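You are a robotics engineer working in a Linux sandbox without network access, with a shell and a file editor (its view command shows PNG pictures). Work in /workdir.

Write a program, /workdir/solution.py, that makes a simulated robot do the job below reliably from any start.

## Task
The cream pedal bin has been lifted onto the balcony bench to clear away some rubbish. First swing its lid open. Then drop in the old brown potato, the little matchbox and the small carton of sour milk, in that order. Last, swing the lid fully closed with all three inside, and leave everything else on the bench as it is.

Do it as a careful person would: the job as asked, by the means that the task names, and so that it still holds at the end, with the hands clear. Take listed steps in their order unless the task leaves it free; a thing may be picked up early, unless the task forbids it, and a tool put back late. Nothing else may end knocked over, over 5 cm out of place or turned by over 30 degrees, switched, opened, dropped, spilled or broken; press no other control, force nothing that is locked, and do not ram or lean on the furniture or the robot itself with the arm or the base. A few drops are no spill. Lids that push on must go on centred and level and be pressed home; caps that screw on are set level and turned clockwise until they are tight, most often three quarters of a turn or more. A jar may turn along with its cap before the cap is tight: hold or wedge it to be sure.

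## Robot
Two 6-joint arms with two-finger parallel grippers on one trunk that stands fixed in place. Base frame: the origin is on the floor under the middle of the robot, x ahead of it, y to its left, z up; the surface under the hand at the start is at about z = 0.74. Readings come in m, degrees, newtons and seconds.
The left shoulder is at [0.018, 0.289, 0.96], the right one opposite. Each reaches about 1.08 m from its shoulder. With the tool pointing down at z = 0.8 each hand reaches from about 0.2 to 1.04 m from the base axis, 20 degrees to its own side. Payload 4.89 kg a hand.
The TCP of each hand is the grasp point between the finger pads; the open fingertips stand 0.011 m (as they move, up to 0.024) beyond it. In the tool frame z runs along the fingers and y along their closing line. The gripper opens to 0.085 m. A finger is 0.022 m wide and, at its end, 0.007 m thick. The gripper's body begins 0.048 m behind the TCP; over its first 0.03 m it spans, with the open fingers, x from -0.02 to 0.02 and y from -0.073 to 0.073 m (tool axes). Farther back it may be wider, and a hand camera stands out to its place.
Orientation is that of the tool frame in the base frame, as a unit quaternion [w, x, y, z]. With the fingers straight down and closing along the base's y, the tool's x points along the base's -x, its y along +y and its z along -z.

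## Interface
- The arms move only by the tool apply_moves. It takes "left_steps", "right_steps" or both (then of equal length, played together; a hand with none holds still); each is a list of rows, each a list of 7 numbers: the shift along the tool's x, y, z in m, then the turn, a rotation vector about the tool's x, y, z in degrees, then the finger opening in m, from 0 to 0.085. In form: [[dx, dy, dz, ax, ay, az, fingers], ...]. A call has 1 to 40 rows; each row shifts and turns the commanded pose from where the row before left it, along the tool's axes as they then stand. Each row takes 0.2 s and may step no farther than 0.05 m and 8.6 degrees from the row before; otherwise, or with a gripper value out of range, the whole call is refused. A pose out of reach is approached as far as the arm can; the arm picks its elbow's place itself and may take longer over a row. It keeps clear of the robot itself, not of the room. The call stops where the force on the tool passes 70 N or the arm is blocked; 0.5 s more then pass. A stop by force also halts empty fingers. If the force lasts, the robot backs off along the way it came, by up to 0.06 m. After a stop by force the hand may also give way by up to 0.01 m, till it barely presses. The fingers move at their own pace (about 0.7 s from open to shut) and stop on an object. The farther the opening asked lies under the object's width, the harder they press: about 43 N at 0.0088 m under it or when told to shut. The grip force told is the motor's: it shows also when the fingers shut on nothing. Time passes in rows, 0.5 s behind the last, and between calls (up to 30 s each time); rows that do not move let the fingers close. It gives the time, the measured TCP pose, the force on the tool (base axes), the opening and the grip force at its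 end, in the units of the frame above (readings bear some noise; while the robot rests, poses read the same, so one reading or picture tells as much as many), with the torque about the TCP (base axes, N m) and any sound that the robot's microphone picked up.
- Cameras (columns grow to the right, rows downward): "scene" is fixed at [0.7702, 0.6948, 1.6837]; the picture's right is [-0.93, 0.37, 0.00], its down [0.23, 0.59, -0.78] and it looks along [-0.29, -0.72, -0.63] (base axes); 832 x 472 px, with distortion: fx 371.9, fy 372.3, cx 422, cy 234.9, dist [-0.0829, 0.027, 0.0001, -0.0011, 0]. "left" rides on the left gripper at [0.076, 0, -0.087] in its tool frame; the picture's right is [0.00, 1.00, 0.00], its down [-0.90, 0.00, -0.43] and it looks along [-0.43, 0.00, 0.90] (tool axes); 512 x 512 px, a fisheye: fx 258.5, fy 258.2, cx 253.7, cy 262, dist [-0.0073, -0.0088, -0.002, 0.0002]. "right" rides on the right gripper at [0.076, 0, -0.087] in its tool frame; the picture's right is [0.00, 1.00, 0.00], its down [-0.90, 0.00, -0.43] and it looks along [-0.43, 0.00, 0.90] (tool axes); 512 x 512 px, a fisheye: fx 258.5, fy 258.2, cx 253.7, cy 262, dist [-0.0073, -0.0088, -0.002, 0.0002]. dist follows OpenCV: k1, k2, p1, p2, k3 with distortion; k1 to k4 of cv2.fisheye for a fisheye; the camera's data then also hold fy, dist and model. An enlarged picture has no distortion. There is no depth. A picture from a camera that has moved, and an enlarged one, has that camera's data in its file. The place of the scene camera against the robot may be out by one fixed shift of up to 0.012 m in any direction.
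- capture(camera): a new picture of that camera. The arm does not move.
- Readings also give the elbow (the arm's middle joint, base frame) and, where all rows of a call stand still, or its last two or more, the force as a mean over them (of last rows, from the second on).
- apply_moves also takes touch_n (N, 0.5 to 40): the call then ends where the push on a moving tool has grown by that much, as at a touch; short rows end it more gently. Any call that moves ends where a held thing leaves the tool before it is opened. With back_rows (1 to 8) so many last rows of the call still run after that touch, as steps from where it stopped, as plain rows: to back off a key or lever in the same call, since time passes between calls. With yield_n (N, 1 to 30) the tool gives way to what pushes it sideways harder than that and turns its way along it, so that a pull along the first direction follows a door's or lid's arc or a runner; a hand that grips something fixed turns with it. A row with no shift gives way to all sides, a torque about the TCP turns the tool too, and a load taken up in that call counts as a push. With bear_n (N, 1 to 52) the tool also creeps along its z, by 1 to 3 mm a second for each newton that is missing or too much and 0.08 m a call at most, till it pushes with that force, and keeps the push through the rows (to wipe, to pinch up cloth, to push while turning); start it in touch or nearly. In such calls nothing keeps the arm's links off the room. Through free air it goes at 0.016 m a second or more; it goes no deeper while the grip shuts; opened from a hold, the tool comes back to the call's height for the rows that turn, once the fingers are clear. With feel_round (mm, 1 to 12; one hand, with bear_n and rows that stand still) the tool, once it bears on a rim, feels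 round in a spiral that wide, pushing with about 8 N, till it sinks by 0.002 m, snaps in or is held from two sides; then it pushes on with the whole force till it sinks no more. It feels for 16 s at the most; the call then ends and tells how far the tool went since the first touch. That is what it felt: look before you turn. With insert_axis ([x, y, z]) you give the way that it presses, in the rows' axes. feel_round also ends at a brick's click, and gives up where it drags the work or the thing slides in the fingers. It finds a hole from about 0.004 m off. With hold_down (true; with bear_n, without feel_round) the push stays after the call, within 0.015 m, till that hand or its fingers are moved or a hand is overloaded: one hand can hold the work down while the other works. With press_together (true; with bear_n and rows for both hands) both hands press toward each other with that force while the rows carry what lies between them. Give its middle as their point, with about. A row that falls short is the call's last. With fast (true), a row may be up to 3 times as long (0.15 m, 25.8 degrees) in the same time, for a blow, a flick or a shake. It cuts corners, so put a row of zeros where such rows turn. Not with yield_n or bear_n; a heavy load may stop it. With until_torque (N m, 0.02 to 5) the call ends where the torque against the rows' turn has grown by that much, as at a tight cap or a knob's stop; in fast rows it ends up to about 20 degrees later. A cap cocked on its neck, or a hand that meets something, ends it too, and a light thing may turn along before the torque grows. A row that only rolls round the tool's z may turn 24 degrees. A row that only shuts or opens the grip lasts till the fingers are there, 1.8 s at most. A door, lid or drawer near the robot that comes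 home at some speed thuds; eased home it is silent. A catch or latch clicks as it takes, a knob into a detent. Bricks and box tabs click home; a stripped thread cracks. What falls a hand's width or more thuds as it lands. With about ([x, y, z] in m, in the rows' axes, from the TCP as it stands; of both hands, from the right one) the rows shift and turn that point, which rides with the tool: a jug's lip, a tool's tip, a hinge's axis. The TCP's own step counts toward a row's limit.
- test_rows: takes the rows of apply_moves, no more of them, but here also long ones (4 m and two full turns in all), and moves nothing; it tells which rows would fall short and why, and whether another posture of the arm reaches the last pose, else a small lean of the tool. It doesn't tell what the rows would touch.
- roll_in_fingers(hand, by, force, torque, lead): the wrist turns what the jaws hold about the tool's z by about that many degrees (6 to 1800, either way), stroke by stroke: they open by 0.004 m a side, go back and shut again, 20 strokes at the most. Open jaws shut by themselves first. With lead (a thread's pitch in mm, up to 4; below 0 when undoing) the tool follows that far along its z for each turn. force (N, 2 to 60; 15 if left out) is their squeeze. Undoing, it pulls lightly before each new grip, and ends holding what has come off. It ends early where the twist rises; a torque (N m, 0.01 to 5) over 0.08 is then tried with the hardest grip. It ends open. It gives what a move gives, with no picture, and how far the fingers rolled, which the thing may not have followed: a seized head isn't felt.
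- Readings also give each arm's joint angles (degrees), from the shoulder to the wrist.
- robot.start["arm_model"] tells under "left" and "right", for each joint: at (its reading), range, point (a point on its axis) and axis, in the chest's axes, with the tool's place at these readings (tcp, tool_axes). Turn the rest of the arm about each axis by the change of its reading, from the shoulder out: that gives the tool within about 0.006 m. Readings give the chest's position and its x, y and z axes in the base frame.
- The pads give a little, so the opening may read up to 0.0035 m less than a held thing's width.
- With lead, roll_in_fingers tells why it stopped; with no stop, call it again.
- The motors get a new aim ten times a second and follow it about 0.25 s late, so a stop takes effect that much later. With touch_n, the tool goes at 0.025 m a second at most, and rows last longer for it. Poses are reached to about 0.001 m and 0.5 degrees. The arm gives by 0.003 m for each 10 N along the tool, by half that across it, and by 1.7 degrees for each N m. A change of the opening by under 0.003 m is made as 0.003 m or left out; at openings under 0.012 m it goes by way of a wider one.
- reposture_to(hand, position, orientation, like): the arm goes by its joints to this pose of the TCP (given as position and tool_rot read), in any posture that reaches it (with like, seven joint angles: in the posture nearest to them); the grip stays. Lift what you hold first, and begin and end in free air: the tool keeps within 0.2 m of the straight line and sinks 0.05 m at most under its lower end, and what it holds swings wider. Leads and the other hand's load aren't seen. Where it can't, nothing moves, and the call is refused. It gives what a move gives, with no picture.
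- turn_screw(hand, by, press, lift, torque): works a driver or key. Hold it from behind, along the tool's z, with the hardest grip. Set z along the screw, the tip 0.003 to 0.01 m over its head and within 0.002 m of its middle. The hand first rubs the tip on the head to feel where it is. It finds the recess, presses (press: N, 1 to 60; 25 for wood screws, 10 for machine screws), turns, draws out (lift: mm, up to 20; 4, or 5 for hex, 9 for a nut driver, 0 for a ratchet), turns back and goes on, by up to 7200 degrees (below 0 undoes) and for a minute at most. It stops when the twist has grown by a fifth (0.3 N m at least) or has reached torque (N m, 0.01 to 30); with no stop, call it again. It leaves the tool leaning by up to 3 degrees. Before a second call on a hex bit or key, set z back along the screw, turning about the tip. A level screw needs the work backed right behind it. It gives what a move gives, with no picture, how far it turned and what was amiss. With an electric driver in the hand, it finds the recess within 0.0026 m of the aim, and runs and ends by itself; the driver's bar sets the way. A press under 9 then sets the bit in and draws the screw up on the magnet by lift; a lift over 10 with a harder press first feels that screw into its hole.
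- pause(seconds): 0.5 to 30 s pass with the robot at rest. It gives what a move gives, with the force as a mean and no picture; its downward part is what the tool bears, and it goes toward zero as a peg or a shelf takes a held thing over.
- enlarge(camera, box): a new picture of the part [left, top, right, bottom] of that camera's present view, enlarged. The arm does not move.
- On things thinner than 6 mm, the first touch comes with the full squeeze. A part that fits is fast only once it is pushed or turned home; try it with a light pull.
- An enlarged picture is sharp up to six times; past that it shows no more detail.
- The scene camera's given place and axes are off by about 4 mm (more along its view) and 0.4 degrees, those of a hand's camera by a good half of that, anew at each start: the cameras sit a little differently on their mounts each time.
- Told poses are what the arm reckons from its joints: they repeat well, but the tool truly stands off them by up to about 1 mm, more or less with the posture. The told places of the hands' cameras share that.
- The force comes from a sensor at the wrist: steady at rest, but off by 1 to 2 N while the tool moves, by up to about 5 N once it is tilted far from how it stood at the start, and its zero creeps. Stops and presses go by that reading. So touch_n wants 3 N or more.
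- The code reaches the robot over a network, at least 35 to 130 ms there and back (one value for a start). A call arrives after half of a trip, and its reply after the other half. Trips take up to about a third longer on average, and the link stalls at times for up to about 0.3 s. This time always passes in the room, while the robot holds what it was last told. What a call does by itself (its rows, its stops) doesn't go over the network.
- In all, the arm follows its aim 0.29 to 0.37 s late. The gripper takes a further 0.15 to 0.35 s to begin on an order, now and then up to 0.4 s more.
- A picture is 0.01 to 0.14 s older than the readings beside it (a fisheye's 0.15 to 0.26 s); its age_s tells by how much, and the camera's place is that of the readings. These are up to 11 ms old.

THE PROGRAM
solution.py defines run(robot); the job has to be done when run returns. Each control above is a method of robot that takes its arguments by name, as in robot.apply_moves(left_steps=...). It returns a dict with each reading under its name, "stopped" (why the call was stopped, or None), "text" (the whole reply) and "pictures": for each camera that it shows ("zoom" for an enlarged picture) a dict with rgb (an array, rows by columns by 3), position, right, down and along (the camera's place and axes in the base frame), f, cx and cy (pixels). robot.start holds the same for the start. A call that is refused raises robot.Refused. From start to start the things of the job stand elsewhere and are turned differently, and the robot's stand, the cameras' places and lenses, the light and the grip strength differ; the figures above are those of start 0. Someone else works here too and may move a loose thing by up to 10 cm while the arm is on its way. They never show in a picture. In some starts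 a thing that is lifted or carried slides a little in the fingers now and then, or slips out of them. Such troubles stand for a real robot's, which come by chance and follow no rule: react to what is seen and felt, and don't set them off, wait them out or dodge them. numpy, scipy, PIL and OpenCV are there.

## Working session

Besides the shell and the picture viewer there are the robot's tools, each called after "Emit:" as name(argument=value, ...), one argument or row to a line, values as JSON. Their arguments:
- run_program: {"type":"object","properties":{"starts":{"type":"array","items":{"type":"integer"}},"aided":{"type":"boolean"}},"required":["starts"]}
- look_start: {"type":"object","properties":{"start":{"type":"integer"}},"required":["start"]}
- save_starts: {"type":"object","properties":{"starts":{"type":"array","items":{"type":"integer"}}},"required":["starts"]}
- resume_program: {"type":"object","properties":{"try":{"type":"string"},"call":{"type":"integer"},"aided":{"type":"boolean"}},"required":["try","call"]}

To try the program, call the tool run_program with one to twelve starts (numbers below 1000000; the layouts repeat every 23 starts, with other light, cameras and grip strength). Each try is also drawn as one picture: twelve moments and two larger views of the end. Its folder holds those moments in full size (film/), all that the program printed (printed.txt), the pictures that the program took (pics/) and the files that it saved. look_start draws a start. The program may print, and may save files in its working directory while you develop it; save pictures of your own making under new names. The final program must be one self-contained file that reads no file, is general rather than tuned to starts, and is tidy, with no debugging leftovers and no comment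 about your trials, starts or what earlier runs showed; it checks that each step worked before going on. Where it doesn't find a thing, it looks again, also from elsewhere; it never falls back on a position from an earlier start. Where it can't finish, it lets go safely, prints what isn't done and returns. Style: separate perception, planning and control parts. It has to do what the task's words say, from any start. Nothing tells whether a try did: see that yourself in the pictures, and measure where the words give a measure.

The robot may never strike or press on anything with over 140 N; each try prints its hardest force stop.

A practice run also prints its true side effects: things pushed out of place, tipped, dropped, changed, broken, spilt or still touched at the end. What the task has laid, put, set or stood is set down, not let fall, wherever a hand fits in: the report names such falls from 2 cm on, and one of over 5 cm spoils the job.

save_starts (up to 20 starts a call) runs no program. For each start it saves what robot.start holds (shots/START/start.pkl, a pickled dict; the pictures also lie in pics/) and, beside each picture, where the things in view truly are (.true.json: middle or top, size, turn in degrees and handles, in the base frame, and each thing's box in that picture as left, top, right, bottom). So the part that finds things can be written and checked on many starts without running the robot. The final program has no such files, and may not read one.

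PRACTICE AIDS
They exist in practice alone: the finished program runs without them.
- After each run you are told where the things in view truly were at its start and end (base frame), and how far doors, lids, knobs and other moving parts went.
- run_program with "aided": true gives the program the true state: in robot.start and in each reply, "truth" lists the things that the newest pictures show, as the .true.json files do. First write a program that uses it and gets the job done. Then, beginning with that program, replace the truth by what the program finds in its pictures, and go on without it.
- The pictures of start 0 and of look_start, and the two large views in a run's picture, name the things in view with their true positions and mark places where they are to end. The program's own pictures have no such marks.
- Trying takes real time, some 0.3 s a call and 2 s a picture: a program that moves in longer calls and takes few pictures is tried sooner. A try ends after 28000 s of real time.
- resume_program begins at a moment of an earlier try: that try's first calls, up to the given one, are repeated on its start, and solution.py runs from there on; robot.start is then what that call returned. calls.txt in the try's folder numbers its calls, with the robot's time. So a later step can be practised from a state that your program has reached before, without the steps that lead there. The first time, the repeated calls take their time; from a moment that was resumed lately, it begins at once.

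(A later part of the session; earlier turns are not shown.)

Emit:
run_program(
  starts=[2001,2002,2003,2004,2005,2006,2007,2008,2009,2010,2011,2012],
)

```text
start 2001: the program ran to its end; ended at 360 s after 113 calls; force stops 0; side effects: none; picture: runs/028_start2001/film.png
truly, at the start (base frame, m): pedal bin lid middle [0.635, 0.092, 1.103], turned to -0.0 degrees (shut 0.0, open 94.0); potato middle [0.381, -0.046, 0.766], turned -112.0 degrees; pedal bin middle [0.635, 0.091, 0.912], turned 155.0 degrees; matches box middle [0.539, 0.3, 0.748], turned 17.0 degrees; milk box middle [0.408, -0.277, 0.795], turned 80.0 degrees
truly, at the end (base frame, m): pedal bin lid middle [0.635, 0.092, 1.103], turned to -0.0 degrees (shut 0.0, open 94.0); pedal bin middle [0.635, 0.091, 0.912], turned 155.0 degrees; peg ring fifth ring peg middle [0.503, 0.92, 1.305], turned to -0.0 degrees (shut 0.0, open 24.0); peg ring sixth ring peg middle [0.585, 0.89, 1.305], turned to -0.0 degrees (shut 0.0, open 24.0); stone bean mill runner stone middle [0.55, -0.8, 0.941], turned to 0.0 degrees (shut 0.0, open 360.0); peg ring seventh ring peg middle [0.668, 0.914, 1.305], turned to -0.0 degrees (shut 0.0, open 24.0); iron heat dial middle [0.43, 0.545, 0.819], turned to 0.0 degrees (shut 0.0, open 270.0)
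truly, parts that move: pedal bin lid turns from 0 (shut) to 94 (open) degrees: -0 at the start, -0 to 90.2 on the way, -0 at the end; peg ring fifth ring peg turns from 0 (shut) to 24 (open) degrees: -0 at the start, -0 to -0 on the way, -0 at the end; peg ring sixth ring peg turns from 0 (shut) to 24 (open) degrees: -0 at the start, -0 to -0 on the way, -0 at the end; peg ring seventh ring peg turns from 0 (shut) to 24 (open) degrees: -0 at the start, -0 to -0 on the way, -0 at the end; iron heat dial turns from 0 (shut) to 270 (open) degrees: 0 at the start, 0 to 0 on the way, 0 at the end; stone bean mill runner stone turns from 0 (shut) to 360 (open) degrees: 0 at the start, 0 to 0 on the way, 0 at the end; pedal turns from 0 (shut) to 6 (open) degrees: -0 at the start, -0 to -0 on the way, -0 at the end
Matchbox: it is no longer between the fingers.
Done: all three are in the bin and its lid is shut.

start 2002: the program ran to its end; ended at 476 s after 122 calls; force stops 0; side effects: none; picture: runs/028_start2002/film.png
truly, at the start (base frame, m): pedal bin lid middle [0.687, 0.028, 1.103], turned to -0.0 degrees (shut 0.0, open 94.0); potato middle [0.457, -0.338, 0.766], turned 1.0 degrees; pedal bin middle [0.688, 0.029, 0.912], turned -28.0 degrees; matches box middle [0.406, 0.149, 0.748], turned -157.0 degrees; milk box middle [0.547, -0.476, 0.795], turned -167.0 degrees
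truly, at the end (base frame, m): pedal bin lid middle [0.687, 0.029, 1.103], turned to -0.0 degrees (shut 0.0, open 94.0); pedal bin middle [0.687, 0.03, 0.912], turned -28.0 degrees; stone bean mill runner stone middle [0.55, -0.85, 0.941], turned to 0.0 degrees (shut 0.0, open 360.0)
truly, parts that move: pedal bin lid turns from 0 (shut) to 94 (open) degrees: -0 at the start, -0 to 92.2 on the way, -0 at the end; peg ring sixth ring peg turns from 0 (shut) to 24 (open) degrees: -0 at the start, -0 to -0 on the way, -0 at the end; peg ring seventh ring peg turns from 0 (shut) to 24 (open) degrees: -0 at the start, -0 to -0 on the way, -0 at the end; stone bean mill runner stone turns from 0 (shut) to 360 (open) degrees: 0 at the start, 0 to 0 on the way, 0 at the end; peg ring fifth ring peg turns from 0 (shut) to 24 (open) degrees: -0 at the start, -0 to -0 on the way, -0 at the end; second balcony window slides from 0 (shut) to 588 (open) mm: -0 at the start, -0 to -0 on the way, -0 at the end; pedal turns from 0 (shut) to 6 (open) degrees: -0 at the start, -0 to -0 on the way, -0 at the end; iron heat dial turns from 0 (shut) to 270 (open) degrees: 0 at the start, 0 to 0 on the way, 0 at the end
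Done: all three are in the bin and its lid is shut.

start 2003: the program ran to its end; ended at 377 s after 109 calls; force stops 0; side effects: none; picture: runs/028_start2003/film.png
truly, at the start (base frame, m): pedal bin lid middle [0.652, 0.069, 1.103], turned to -0.0 degrees (shut 0.0, open 94.0); potato middle [0.373, 0.003, 0.766], turned 59.0 degrees; pedal bin middle [0.653, 0.069, 0.912], turned -94.0 degrees; matches box middle [0.403, 0.267, 0.748], turned -148.0 degrees; milk box middle [0.483, -0.269, 0.795], turned 43.0 degrees
truly, at the end (base frame, m): pedal bin lid middle [0.652, 0.069, 1.103], turned to -0.0 degrees (shut 0.0, open 94.0); pedal bin middle [0.653, 0.069, 0.912], turned -94.0 degrees; peg ring sixth ring peg middle [0.585, 0.84, 1.305], turned to -0.0 degrees (shut 0.0, open 24.0); peg ring seventh ring peg middle [0.668, 0.864, 1.305], turned to -0.0 degrees (shut 0.0, open 24.0); stone bean mill runner stone middle [0.55, -0.85, 0.941], turned to 0.0 degrees (shut 0.0, open 360.0); peg ring middle [0.59, 0.98, 1.457], turned 90.0 degrees
truly, parts that move: pedal bin lid turns from 0 (shut) to 94 (open) degrees: -0 at the start, -0 to 94 on the way, -0 at the end; peg ring fifth ring peg turns from 0 (shut) to 24 (open) degrees: -0 at the start, -0 to -0 on the way, -0 at the end; peg ring sixth ring peg turns from 0 (shut) to 24 (open) degrees: -0 at the start, -0 to -0 on the way, -0 at the end; peg ring seventh ring peg turns from 0 (shut) to 24 (open) degrees: -0 at the start, -0 to -0 on the way, -0 at the end; stone bean mill runner stone turns from 0 (shut) to 360 (open) degrees: 0 at the start, 0 to 0 on the way, 0 at the end; pedal turns from 0 (shut) to 6 (open) degrees: -0 at the start, -0 to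 -0 on the way, -0 at the end; second balcony window slides from 0 (shut) to 588 (open) mm: 0 at the start, 0 to 0 on the way, 0 at the end; iron heat dial turns from 0 (shut) to 270 (open) degrees: 0 at the start, 0 to 0 on the way, 0 at the end
Done: all three are in the bin and its lid is shut.

start 2004: the program ran to its end; ended at 398 s after 119 calls; force stops 0; side effects: none; picture: runs/028_start2004/film.png
truly, at the start (base frame, m): pedal bin lid middle [0.686, 0.165, 1.103], turned to -0.0 degrees (shut 0.0, open 94.0); potato middle [0.282, 0.052, 0.766], turned -125.0 degrees; pedal bin middle [0.685, 0.164, 0.912], turned 147.0 degrees; matches box middle [0.377, 0.387, 0.748], turned -64.0 degrees; milk box middle [0.447, -0.124, 0.795], turned 159.0 degrees
truly, at the end (base frame, m): pedal bin lid middle [0.686, 0.165, 1.103], turned to -0.0 degrees (shut 0.0, open 94.0); pedal bin middle [0.685, 0.164, 0.912], turned 147.0 degrees; stone bean mill runner stone middle [0.55, -0.75, 0.941], turned to 0.0 degrees (shut 0.0, open 360.0); stone bean mill middle [0.522, -0.758, 0.906], turned -90.0 degrees
truly, parts that move: pedal bin lid turns from 0 (shut) to 94 (open) degrees: -0 at the start, -0 to 90.6 on the way, -0 at the end; peg ring fifth ring peg turns from 0 (shut) to 24 (open) degrees: -0 at the start, -0 to -0 on the way, -0 at the end; peg ring sixth ring peg turns from 0 (shut) to 24 (open) degrees: -0 at the start, -0 to -0 on the way, -0 at the end; iron heat dial turns from 0 (shut) to 270 (open) degrees: 0 at the start, 0 to 0 on the way, 0 at the end; stone bean mill runner stone turns from 0 (shut) to 360 (open) degrees: 0 at the start, 0 to 0 on the way, 0 at the end; pedal turns from 0 (shut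) to 6 (open) degrees: -0 at the start, -0 to -0 on the way, -0 at the end
Done: all three are in the bin and its lid is shut.

start 2005: the program ran to its end; ended at 363 s after 108 calls; force stops 0; side effects: none; picture: runs/028_start2005/film.png
truly, at the start (base frame, m): pedal bin lid middle [0.558, 0.147, 1.103], turned to -0.0 degrees (shut 0.0, open 94.0); potato middle [0.527, -0.127, 0.766], turned 80.0 degrees; pedal bin middle [0.559, 0.147, 0.912], turned -85.0 degrees; matches box middle [0.616, 0.373, 0.748], turned -131.0 degrees; milk box middle [0.503, -0.272, 0.795], turned 157.0 degrees
truly, at the end (base frame, m): pedal bin lid middle [0.558, 0.147, 1.103], turned to -0.0 degrees (shut 0.0, open 94.0); pedal bin middle [0.559, 0.147, 0.912], turned -85.0 degrees
truly, parts that move: pedal bin lid turns from 0 (shut) to 94 (open) degrees: -0 at the start, -0 to 94 on the way, -0 at the end; peg ring fifth ring peg turns from 0 (shut) to 24 (open) degrees: -0 at the start, -0 to -0 on the way, -0 at the end; peg ring sixth ring peg turns from 0 (shut) to 24 (open) degrees: -0 at the start, -0 to -0 on the way, -0 at the end; peg ring seventh ring peg turns from 0 (shut) to 24 (open) degrees: -0 at the start, -0 to -0 on the way, -0 at the end; pedal turns from 0 (shut) to 6 (open) degrees: -0 at the start, -0 to -0 on the way, -0 at the end; second balcony window slides from 0 (shut) to 588 (open) mm: 0 at the start, 0 to 0 on the way, 0 at the end; iron heat dial turns from 0 (shut) to 270 (open) degrees: 0 at the start, 0 to 0 on the way, 0 at the end
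Done: all three are in the bin and its lid is shut.

start 2006: the program ran to its end; ended at 391 s after 109 calls; force stops 0; side effects: none; picture: runs/028_start2006/film.png
truly, at the start (base frame, m): pedal bin lid middle [0.783, 0.049, 1.103], turned to -0.0 degrees (shut 0.0, open 94.0); potato middle [0.45, -0.141, 0.766], turned 76.0 degrees; pedal bin middle [0.783, 0.048, 0.912], turned -170.0 degrees; matches box middle [0.597, 0.269, 0.748], turned 111.0 degrees; milk box middle [0.523, -0.303, 0.795], turned -57.0 degrees
truly, at the end (base frame, m): pedal bin lid middle [0.783, 0.049, 1.103], turned to -0.0 degrees (shut 0.0, open 94.0); pedal bin middle [0.783, 0.048, 0.912], turned -170.0 degrees
truly, parts that move: pedal bin lid turns from 0 (shut) to 94 (open) degrees: -0 at the start, -0 to 94 on the way, -0 at the end; peg ring fifth ring peg turns from 0 (shut) to 24 (open) degrees: -0 at the start, -0 to -0 on the way, -0 at the end; peg ring sixth ring peg turns from 0 (shut) to 24 (open) degrees: -0 at the start, -0 to -0 on the way, -0 at the end; pedal turns from 0 (shut) to 6 (open) degrees: -0 at the start, -0 to -0 on the way, -0 at the end; iron heat dial turns from 0 (shut) to 270 (open) degrees: 0 at the start, 0 to 0 on the way, 0 at the end; stone bean mill runner stone turns from 0 (shut) to 360 (open) degrees: 0 at the start, 0 to 0 on the way, 0 at the end
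Done: all three are in the bin and its lid is shut.

start 2007: the program ran to its end; ended at 373 s after 106 calls; force stops 0; side effects: none; picture: runs/028_start2007/film.png
truly, at the start (base frame, m): pedal bin lid middle [0.624, 0.109, 1.103], turned to -0.0 degrees (shut 0.0, open 94.0); potato middle [0.398, -0.087, 0.766], turned 78.0 degrees; pedal bin middle [0.624, 0.11, 0.912], turned -4.0 degrees; matches box middle [0.597, 0.324, 0.748], turned -13.0 degrees; milk box middle [0.297, -0.283, 0.795], turned 163.0 degrees
truly, at the end (base frame, m): pedal bin lid middle [0.624, 0.109, 1.103], turned to -0.0 degrees (shut 0.0, open 94.0); pedal bin middle [0.624, 0.11, 0.912], turned -4.0 degrees; stone bean mill runner stone middle [0.55, -0.8, 0.941], turned to 0.0 degrees (shut 0.0, open 360.0); iron heat dial middle [0.43, 0.545, 0.819], turned to 0.0 degrees (shut 0.0, open 270.0)
truly, parts that move: pedal bin lid turns from 0 (shut) to 94 (open) degrees: -0 at the start, -0 to 94 on the way, -0 at the end; peg ring sixth ring peg turns from 0 (shut) to 24 (open) degrees: -0 at the start, -0 to -0 on the way, -0 at the end; peg ring seventh ring peg turns from 0 (shut) to 24 (open) degrees: -0 at the start, -0 to -0 on the way, -0 at the end; iron heat dial turns from 0 (shut) to 270 (open) degrees: 0 at the start, 0 to 0 on the way, 0 at the end; stone bean mill runner stone turns from 0 (shut) to 360 (open) degrees: 0 at the start, 0 to 0 on the way, 0 at the end; pedal turns from 0 (shut) to 6 (open) degrees: -0 at the start, -0 to -0 on the way, -0 at the end
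Done: all three are in the bin and its lid is shut.

start 2008: the program ran to its end; ended at 342 s after 103 calls; force stops 0; side effects: none; picture: runs/028_start2008/film.png
truly, at the start (base frame, m): pedal bin lid middle [0.538, 0.085, 1.103], turned to -0.0 degrees (shut 0.0, open 94.0); potato middle [0.558, -0.13, 0.766], turned -94.0 degrees; pedal bin middle [0.537, 0.085, 0.912], turned 101.0 degrees; matches box middle [0.409, 0.341, 0.748], turned 85.0 degrees; milk box middle [0.494, -0.289, 0.795], turned -23.0 degrees
truly, at the end (base frame, m): pedal bin lid middle [0.538, 0.085, 1.103], turned to -0.0 degrees (shut 0.0, open 94.0); pedal bin middle [0.537, 0.085, 0.912], turned 101.0 degrees; peg ring fifth ring peg middle [0.554, 0.92, 1.305], turned to -0.0 degrees (shut 0.0, open 24.0); peg ring sixth ring peg middle [0.635, 0.89, 1.305], turned to -0.0 degrees (shut 0.0, open 24.0); peg ring fourth ring peg middle [0.505, 0.992, 1.305], turned to -0.0 degrees (shut 0.0, open 24.0); stone bean mill runner stone middle [0.6, -0.8, 0.941], turned to 0.0 degrees (shut 0.0, open 360.0)
truly, parts that move: pedal bin lid turns from 0 (shut) to 94 (open) degrees: -0 at the start, -0 to 91.3 on the way, -0 at the end; peg ring fifth ring peg turns from 0 (shut) to 24 (open) degrees: -0 at the start, -0 to -0 on the way, -0 at the end; peg ring sixth ring peg turns from 0 (shut) to 24 (open) degrees: -0 at the start, -0 to -0 on the way, -0 at the end; stone bean mill runner stone turns from 0 (shut) to 360 (open) degrees: 0 at the start, 0 to 0 on the way, 0 at the end; pedal turns from 0 (shut) to 6 (open) degrees: -0 at the start, -0 to -0 on the way, -0 at the end; peg ring fourth ring peg turns from 0 (shut) to 24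 (open) degrees: -0 at the start, -0 to -0 on the way, -0 at the end
Done: all three are in the bin and its lid is shut.

start 2009: the program ran to its end; ended at 393 s after 108 calls; force stops 0; side effects: none; picture: runs/028_start2009/film.png
truly, at the start (base frame, m): pedal bin lid middle [0.678, 0.05, 1.103], turned to -0.0 degrees (shut 0.0, open 94.0); potato middle [0.34, -0.146, 0.766], turned -98.0 degrees; pedal bin middle [0.678, 0.049, 0.912], turned 171.0 degrees; matches box middle [0.454, 0.27, 0.748], turned 91.0 degrees; milk box middle [0.551, -0.128, 0.795], turned 0.0 degrees
truly, at the end (base frame, m): pedal bin lid middle [0.678, 0.05, 1.103], turned to -0.0 degrees (shut 0.0, open 94.0); pedal bin middle [0.678, 0.049, 0.912], turned 171.0 degrees; peg ring fifth ring peg middle [0.504, 0.87, 1.305], turned to -0.0 degrees (shut 0.0, open 24.0); peg ring sixth ring peg middle [0.585, 0.84, 1.305], turned to -0.0 degrees (shut 0.0, open 24.0); peg ring seventh ring peg middle [0.668, 0.864, 1.305], turned to -0.0 degrees (shut 0.0, open 24.0); peg ring third ring peg middle [0.458, 1.028, 1.305], turned to -0.0 degrees (shut 0.0, open 24.0); stone bean mill runner stone middle [0.55, -0.85, 0.941], turned to 0.0 degrees (shut 0.0, open 360.0); peg ring middle [0.59, 0.98, 1.457], turned 90.0 degrees
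truly, parts that move: pedal bin lid turns from 0 (shut) to 94 (open) degrees: -0 at the start, -0 to 90.8 on the way, -0 at the end; peg ring fifth ring peg turns from 0 (shut) to 24 (open) degrees: -0 at the start, -0 to -0 on the way, -0 at the end; peg ring sixth ring peg turns from 0 (shut) to 24 (open) degrees: -0 at the start, -0 to -0 on the way, -0 at the end; peg ring seventh ring peg turns from 0 (shut) to 24 (open) degrees: -0 at the start, -0 to -0 on the way, -0 at the end; peg ring third ring peg turns from 0 (shut) to 24 (open) degrees: -0 at the start, -0 to -0 on the way, -0 at the end; stone bean mill runner stone turns from 0 (shut) to 360 (open) degrees: 0 at the start, 0 to 0 on the way, 0 at the end; pedal turns from 0 (shut) to 6 (open) degrees: -0 at the start, -0 to -0 on the way, -0 at the end; iron heat dial turns from 0 (shut) to 270 (open) degrees: 0 at the start, 0 to 0 on the way, 0 at the end
Done: all three are in the bin and its lid is shut.

start 2010: the program ran to its end; ended at 358 s after 105 calls; force stops 0; side effects: none; picture: runs/028_start2010/film.png
truly, at the start (base frame, m): pedal bin lid middle [0.636, 0.129, 1.103], turned to -0.0 degrees (shut 0.0, open 94.0); potato middle [0.476, -0.107, 0.766], turned -38.0 degrees; pedal bin middle [0.637, 0.129, 0.912], turned -73.0 degrees; matches box middle [0.614, 0.356, 0.748], turned 115.0 degrees; milk box middle [0.315, -0.291, 0.795], turned -93.0 degrees
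truly, at the end (base frame, m): pedal bin lid middle [0.636, 0.129, 1.103], turned to -0.0 degrees (shut 0.0, open 94.0); pedal bin middle [0.637, 0.129, 0.912], turned -73.0 degrees; stone bean mill runner stone middle [0.6, -0.8, 0.941], turned to 0.0 degrees (shut 0.0, open 360.0)
truly, parts that move: pedal bin lid turns from 0 (shut) to 94 (open) degrees: -0 at the start, -0 to 94 on the way, -0 at the end; peg ring fifth ring peg turns from 0 (shut) to 24 (open) degrees: -0 at the start, -0 to -0 on the way, -0 at the end; peg ring sixth ring peg turns from 0 (shut) to 24 (open) degrees: -0 at the start, -0 to -0 on the way, -0 at the end; stone bean mill runner stone turns from 0 (shut) to 360 (open) degrees: 0 at the start, 0 to 0 on the way, 0 at the end; pedal turns from 0 (shut) to 6 (open) degrees: -0 at the start, -0 to -0 on the way, -0 at the end; second balcony window slides from 0 (shut) to 588 (open) mm: 0 at the start, 0 to 0 on the way, 0 at the end; iron heat dial turns from 0 (shut) to 270 (open) degrees: 0 at the start, 0 to 0 on the way, 0 at the end
Done: all three are in the bin and its lid is shut.

start 2011: the program ran to its end; ended at 402 s after 113 calls; force stops 0; side effects: none; picture: runs/028_start2011/film.png
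truly, at the start (base frame, m): pedal bin lid middle [0.699, 0.122, 1.103], turned to -0.0 degrees (shut 0.0, open 94.0); potato middle [0.361, 0.053, 0.766], turned 97.0 degrees; pedal bin middle [0.699, 0.123, 0.912], turned 6.0 degrees; matches box middle [0.584, 0.403, 0.748], turned 61.0 degrees; milk box middle [0.304, -0.205, 0.795], turned 71.0 degrees
truly, at the end (base frame, m): pedal bin lid middle [0.699, 0.122, 1.103], turned to -0.0 degrees (shut 0.0, open 94.0); pedal bin middle [0.699, 0.123, 0.912], turned 6.0 degrees; stone bean mill runner stone middle [0.6, -0.75, 0.941], turned to 0.0 degrees (shut 0.0, open 360.0); iron heat dial middle [0.48, 0.595, 0.819], turned to 0.0 degrees (shut 0.0, open 270.0)
truly, parts that move: pedal bin lid turns from 0 (shut) to 94 (open) degrees: -0 at the start, -0 to 94 on the way, -0 at the end; peg ring sixth ring peg turns from 0 (shut) to 24 (open) degrees: -0 at the start, -0 to -0 on the way, -0 at the end; iron heat dial turns from 0 (shut) to 270 (open) degrees: 0 at the start, 0 to 0 on the way, 0 at the end; stone bean mill runner stone turns from 0 (shut) to 360 (open) degrees: 0 at the start, 0 to 0 on the way, 0 at the end; pedal turns from 0 (shut) to 6 (open) degrees: -0 at the start, -0 to -0 on the way, -0 at the end
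Done: all three are in the bin and its lid is shut.

start 2012: the program ran to its end; ended at 375 s after 108 calls; force stops 0; side effects: none; picture: runs/028_start2012/film.png
truly, at the start (base frame, m): pedal bin lid middle [0.736, 0.155, 1.103], turned to -0.0 degrees (shut 0.0, open 94.0); potato middle [0.508, -0.042, 0.766], turned 32.0 degrees; pedal bin middle [0.736, 0.154, 0.912], turned 178.0 degrees; matches box middle [0.372, 0.394, 0.748], turned 172.0 degrees; milk box middle [0.544, -0.228, 0.795], turned -14.0 degrees
truly, at the end (base frame, m): pedal bin lid middle [0.736, 0.155, 1.103], turned to -0.0 degrees (shut 0.0, open 94.0); pedal bin middle [0.736, 0.154, 0.912], turned 178.0 degrees; stone bean mill runner stone middle [0.6, -0.75, 0.941], turned to 0.0 degrees (shut 0.0, open 360.0); iron heat dial middle [0.48, 0.595, 0.819], turned to 0.0 degrees (shut 0.0, open 270.0)
truly, parts that move: pedal bin lid turns from 0 (shut) to 94 (open) degrees: -0 at the start, -0 to 94 on the way, -0 at the end; peg ring fifth ring peg turns from 0 (shut) to 24 (open) degrees: -0 at the start, -0 to -0 on the way, -0 at the end; peg ring sixth ring peg turns from 0 (shut) to 24 (open) degrees: -0 at the start, -0 to -0 on the way, -0 at the end; iron heat dial turns from 0 (shut) to 270 (open) degrees: 0 at the start, 0 to 0 on the way, 0 at the end; stone bean mill runner stone turns from 0 (shut) to 360 (open) degrees: 0 at the start, 0 to 0 on the way, 0 at the end; pedal turns from 0 (shut) to 6 (open) degrees: -0 at the start, -0 to -0 on the way, -0 at the end
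Done: all three are in the bin and its lid is shut.
```

```bash
cd /workdir && cmp solution.py final_v2.py && echo same && cat verify.py && python3 verify.py 028 0 6; cp view/verify.png view/verify_a.png; python3 verify.py 028 6 12; ls -la view/verify*
```

```text
same
# rows: one try each; the views straight down into the bin in time order, then the last film frame
import sys,glob,json,cv2,numpy as np
run=sys.argv[1]; dirs=sorted(glob.glob('runs/%s_start*'%run),key=lambda d:int(d.split('start')[1]))
if len(sys.argv)>2: dirs=dirs[int(sys.argv[2]):int(sys.argv[3])]
rows=[]
for d in dirs:
    P=[(f,json.load(open(f))) for f in sorted(glob.glob(d+'/pics/*.json')) if 'scene' not in f]
    last=np.array(P[-1][1]['position']); top=[(f,c) for f,c in P if np.linalg.norm(np.array(c['position'])-last)<0.12 and abs(c['position'][2]-1.33)<.06]
    # keep the second of each pair
    keep=[]
    for f,c in top:
        n=int(f.split('/')[-1][:3])
        if keep and n-keep[-1][0]<=7 and not keep[-1][3]: keep[-1]=(n,f,c,True)
        else: keep.append((n,f,c,False))
    ims=[]
    for n,f,c,pair in keep:
        if not pair: continue
        im=cv2.imread(f[:-4]+'png'); A=np.array([c['right'],c['down'],c['along']]); o=np.arange(-.16,.16,.32/170)
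        G=np.stack(np.broadcast_arrays(last[0]-o[:,None],last[1]-o[None,:],0.80),-1); L=(G-c['position'])@A.T
        r=np.hypot(L[...,0],L[...,1])+1e-9; a=np.arctan2(r,L[...,2])
        im=cv2.remap(im,np.float32(c['cx']+c['f']*L[...,0]/r*a),np.float32(c['cy']+c['fy']*L[...,1]/r*a),cv2.INTER_CUBIC)
        im=np.uint8(255*(im/255.)**0.6); cv2.putText(im,'%s #%d'%(d.split('start')[1],n),(3,14),0,.45,(0,0,255),1); ims.append(im[:170,:170])
    end=cv2.imread(sorted(glob.glob(d+'/film/*.png'))[-1]); ims.append(cv2.resize(end,(272,170),interpolation=cv2.INTER_AREA))
    rows.append(np.hstack(ims))
W=max(r.shape[1] for r in rows)
cv2.imwrite('view/verify.png',np.vstack([np.pad(r,((0,2),(0,W-r.shape[1]),(0,0))) for r in rows]))
-rw-r--r-- 1 agent agent 1777927 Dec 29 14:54 view/verify.png
-rw-r--r-- 1 agent agent 1737264 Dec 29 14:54 view/verify_a.png
-rw-r--r-- 1 agent agent 1807181 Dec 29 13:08 view/verify_b.png
```

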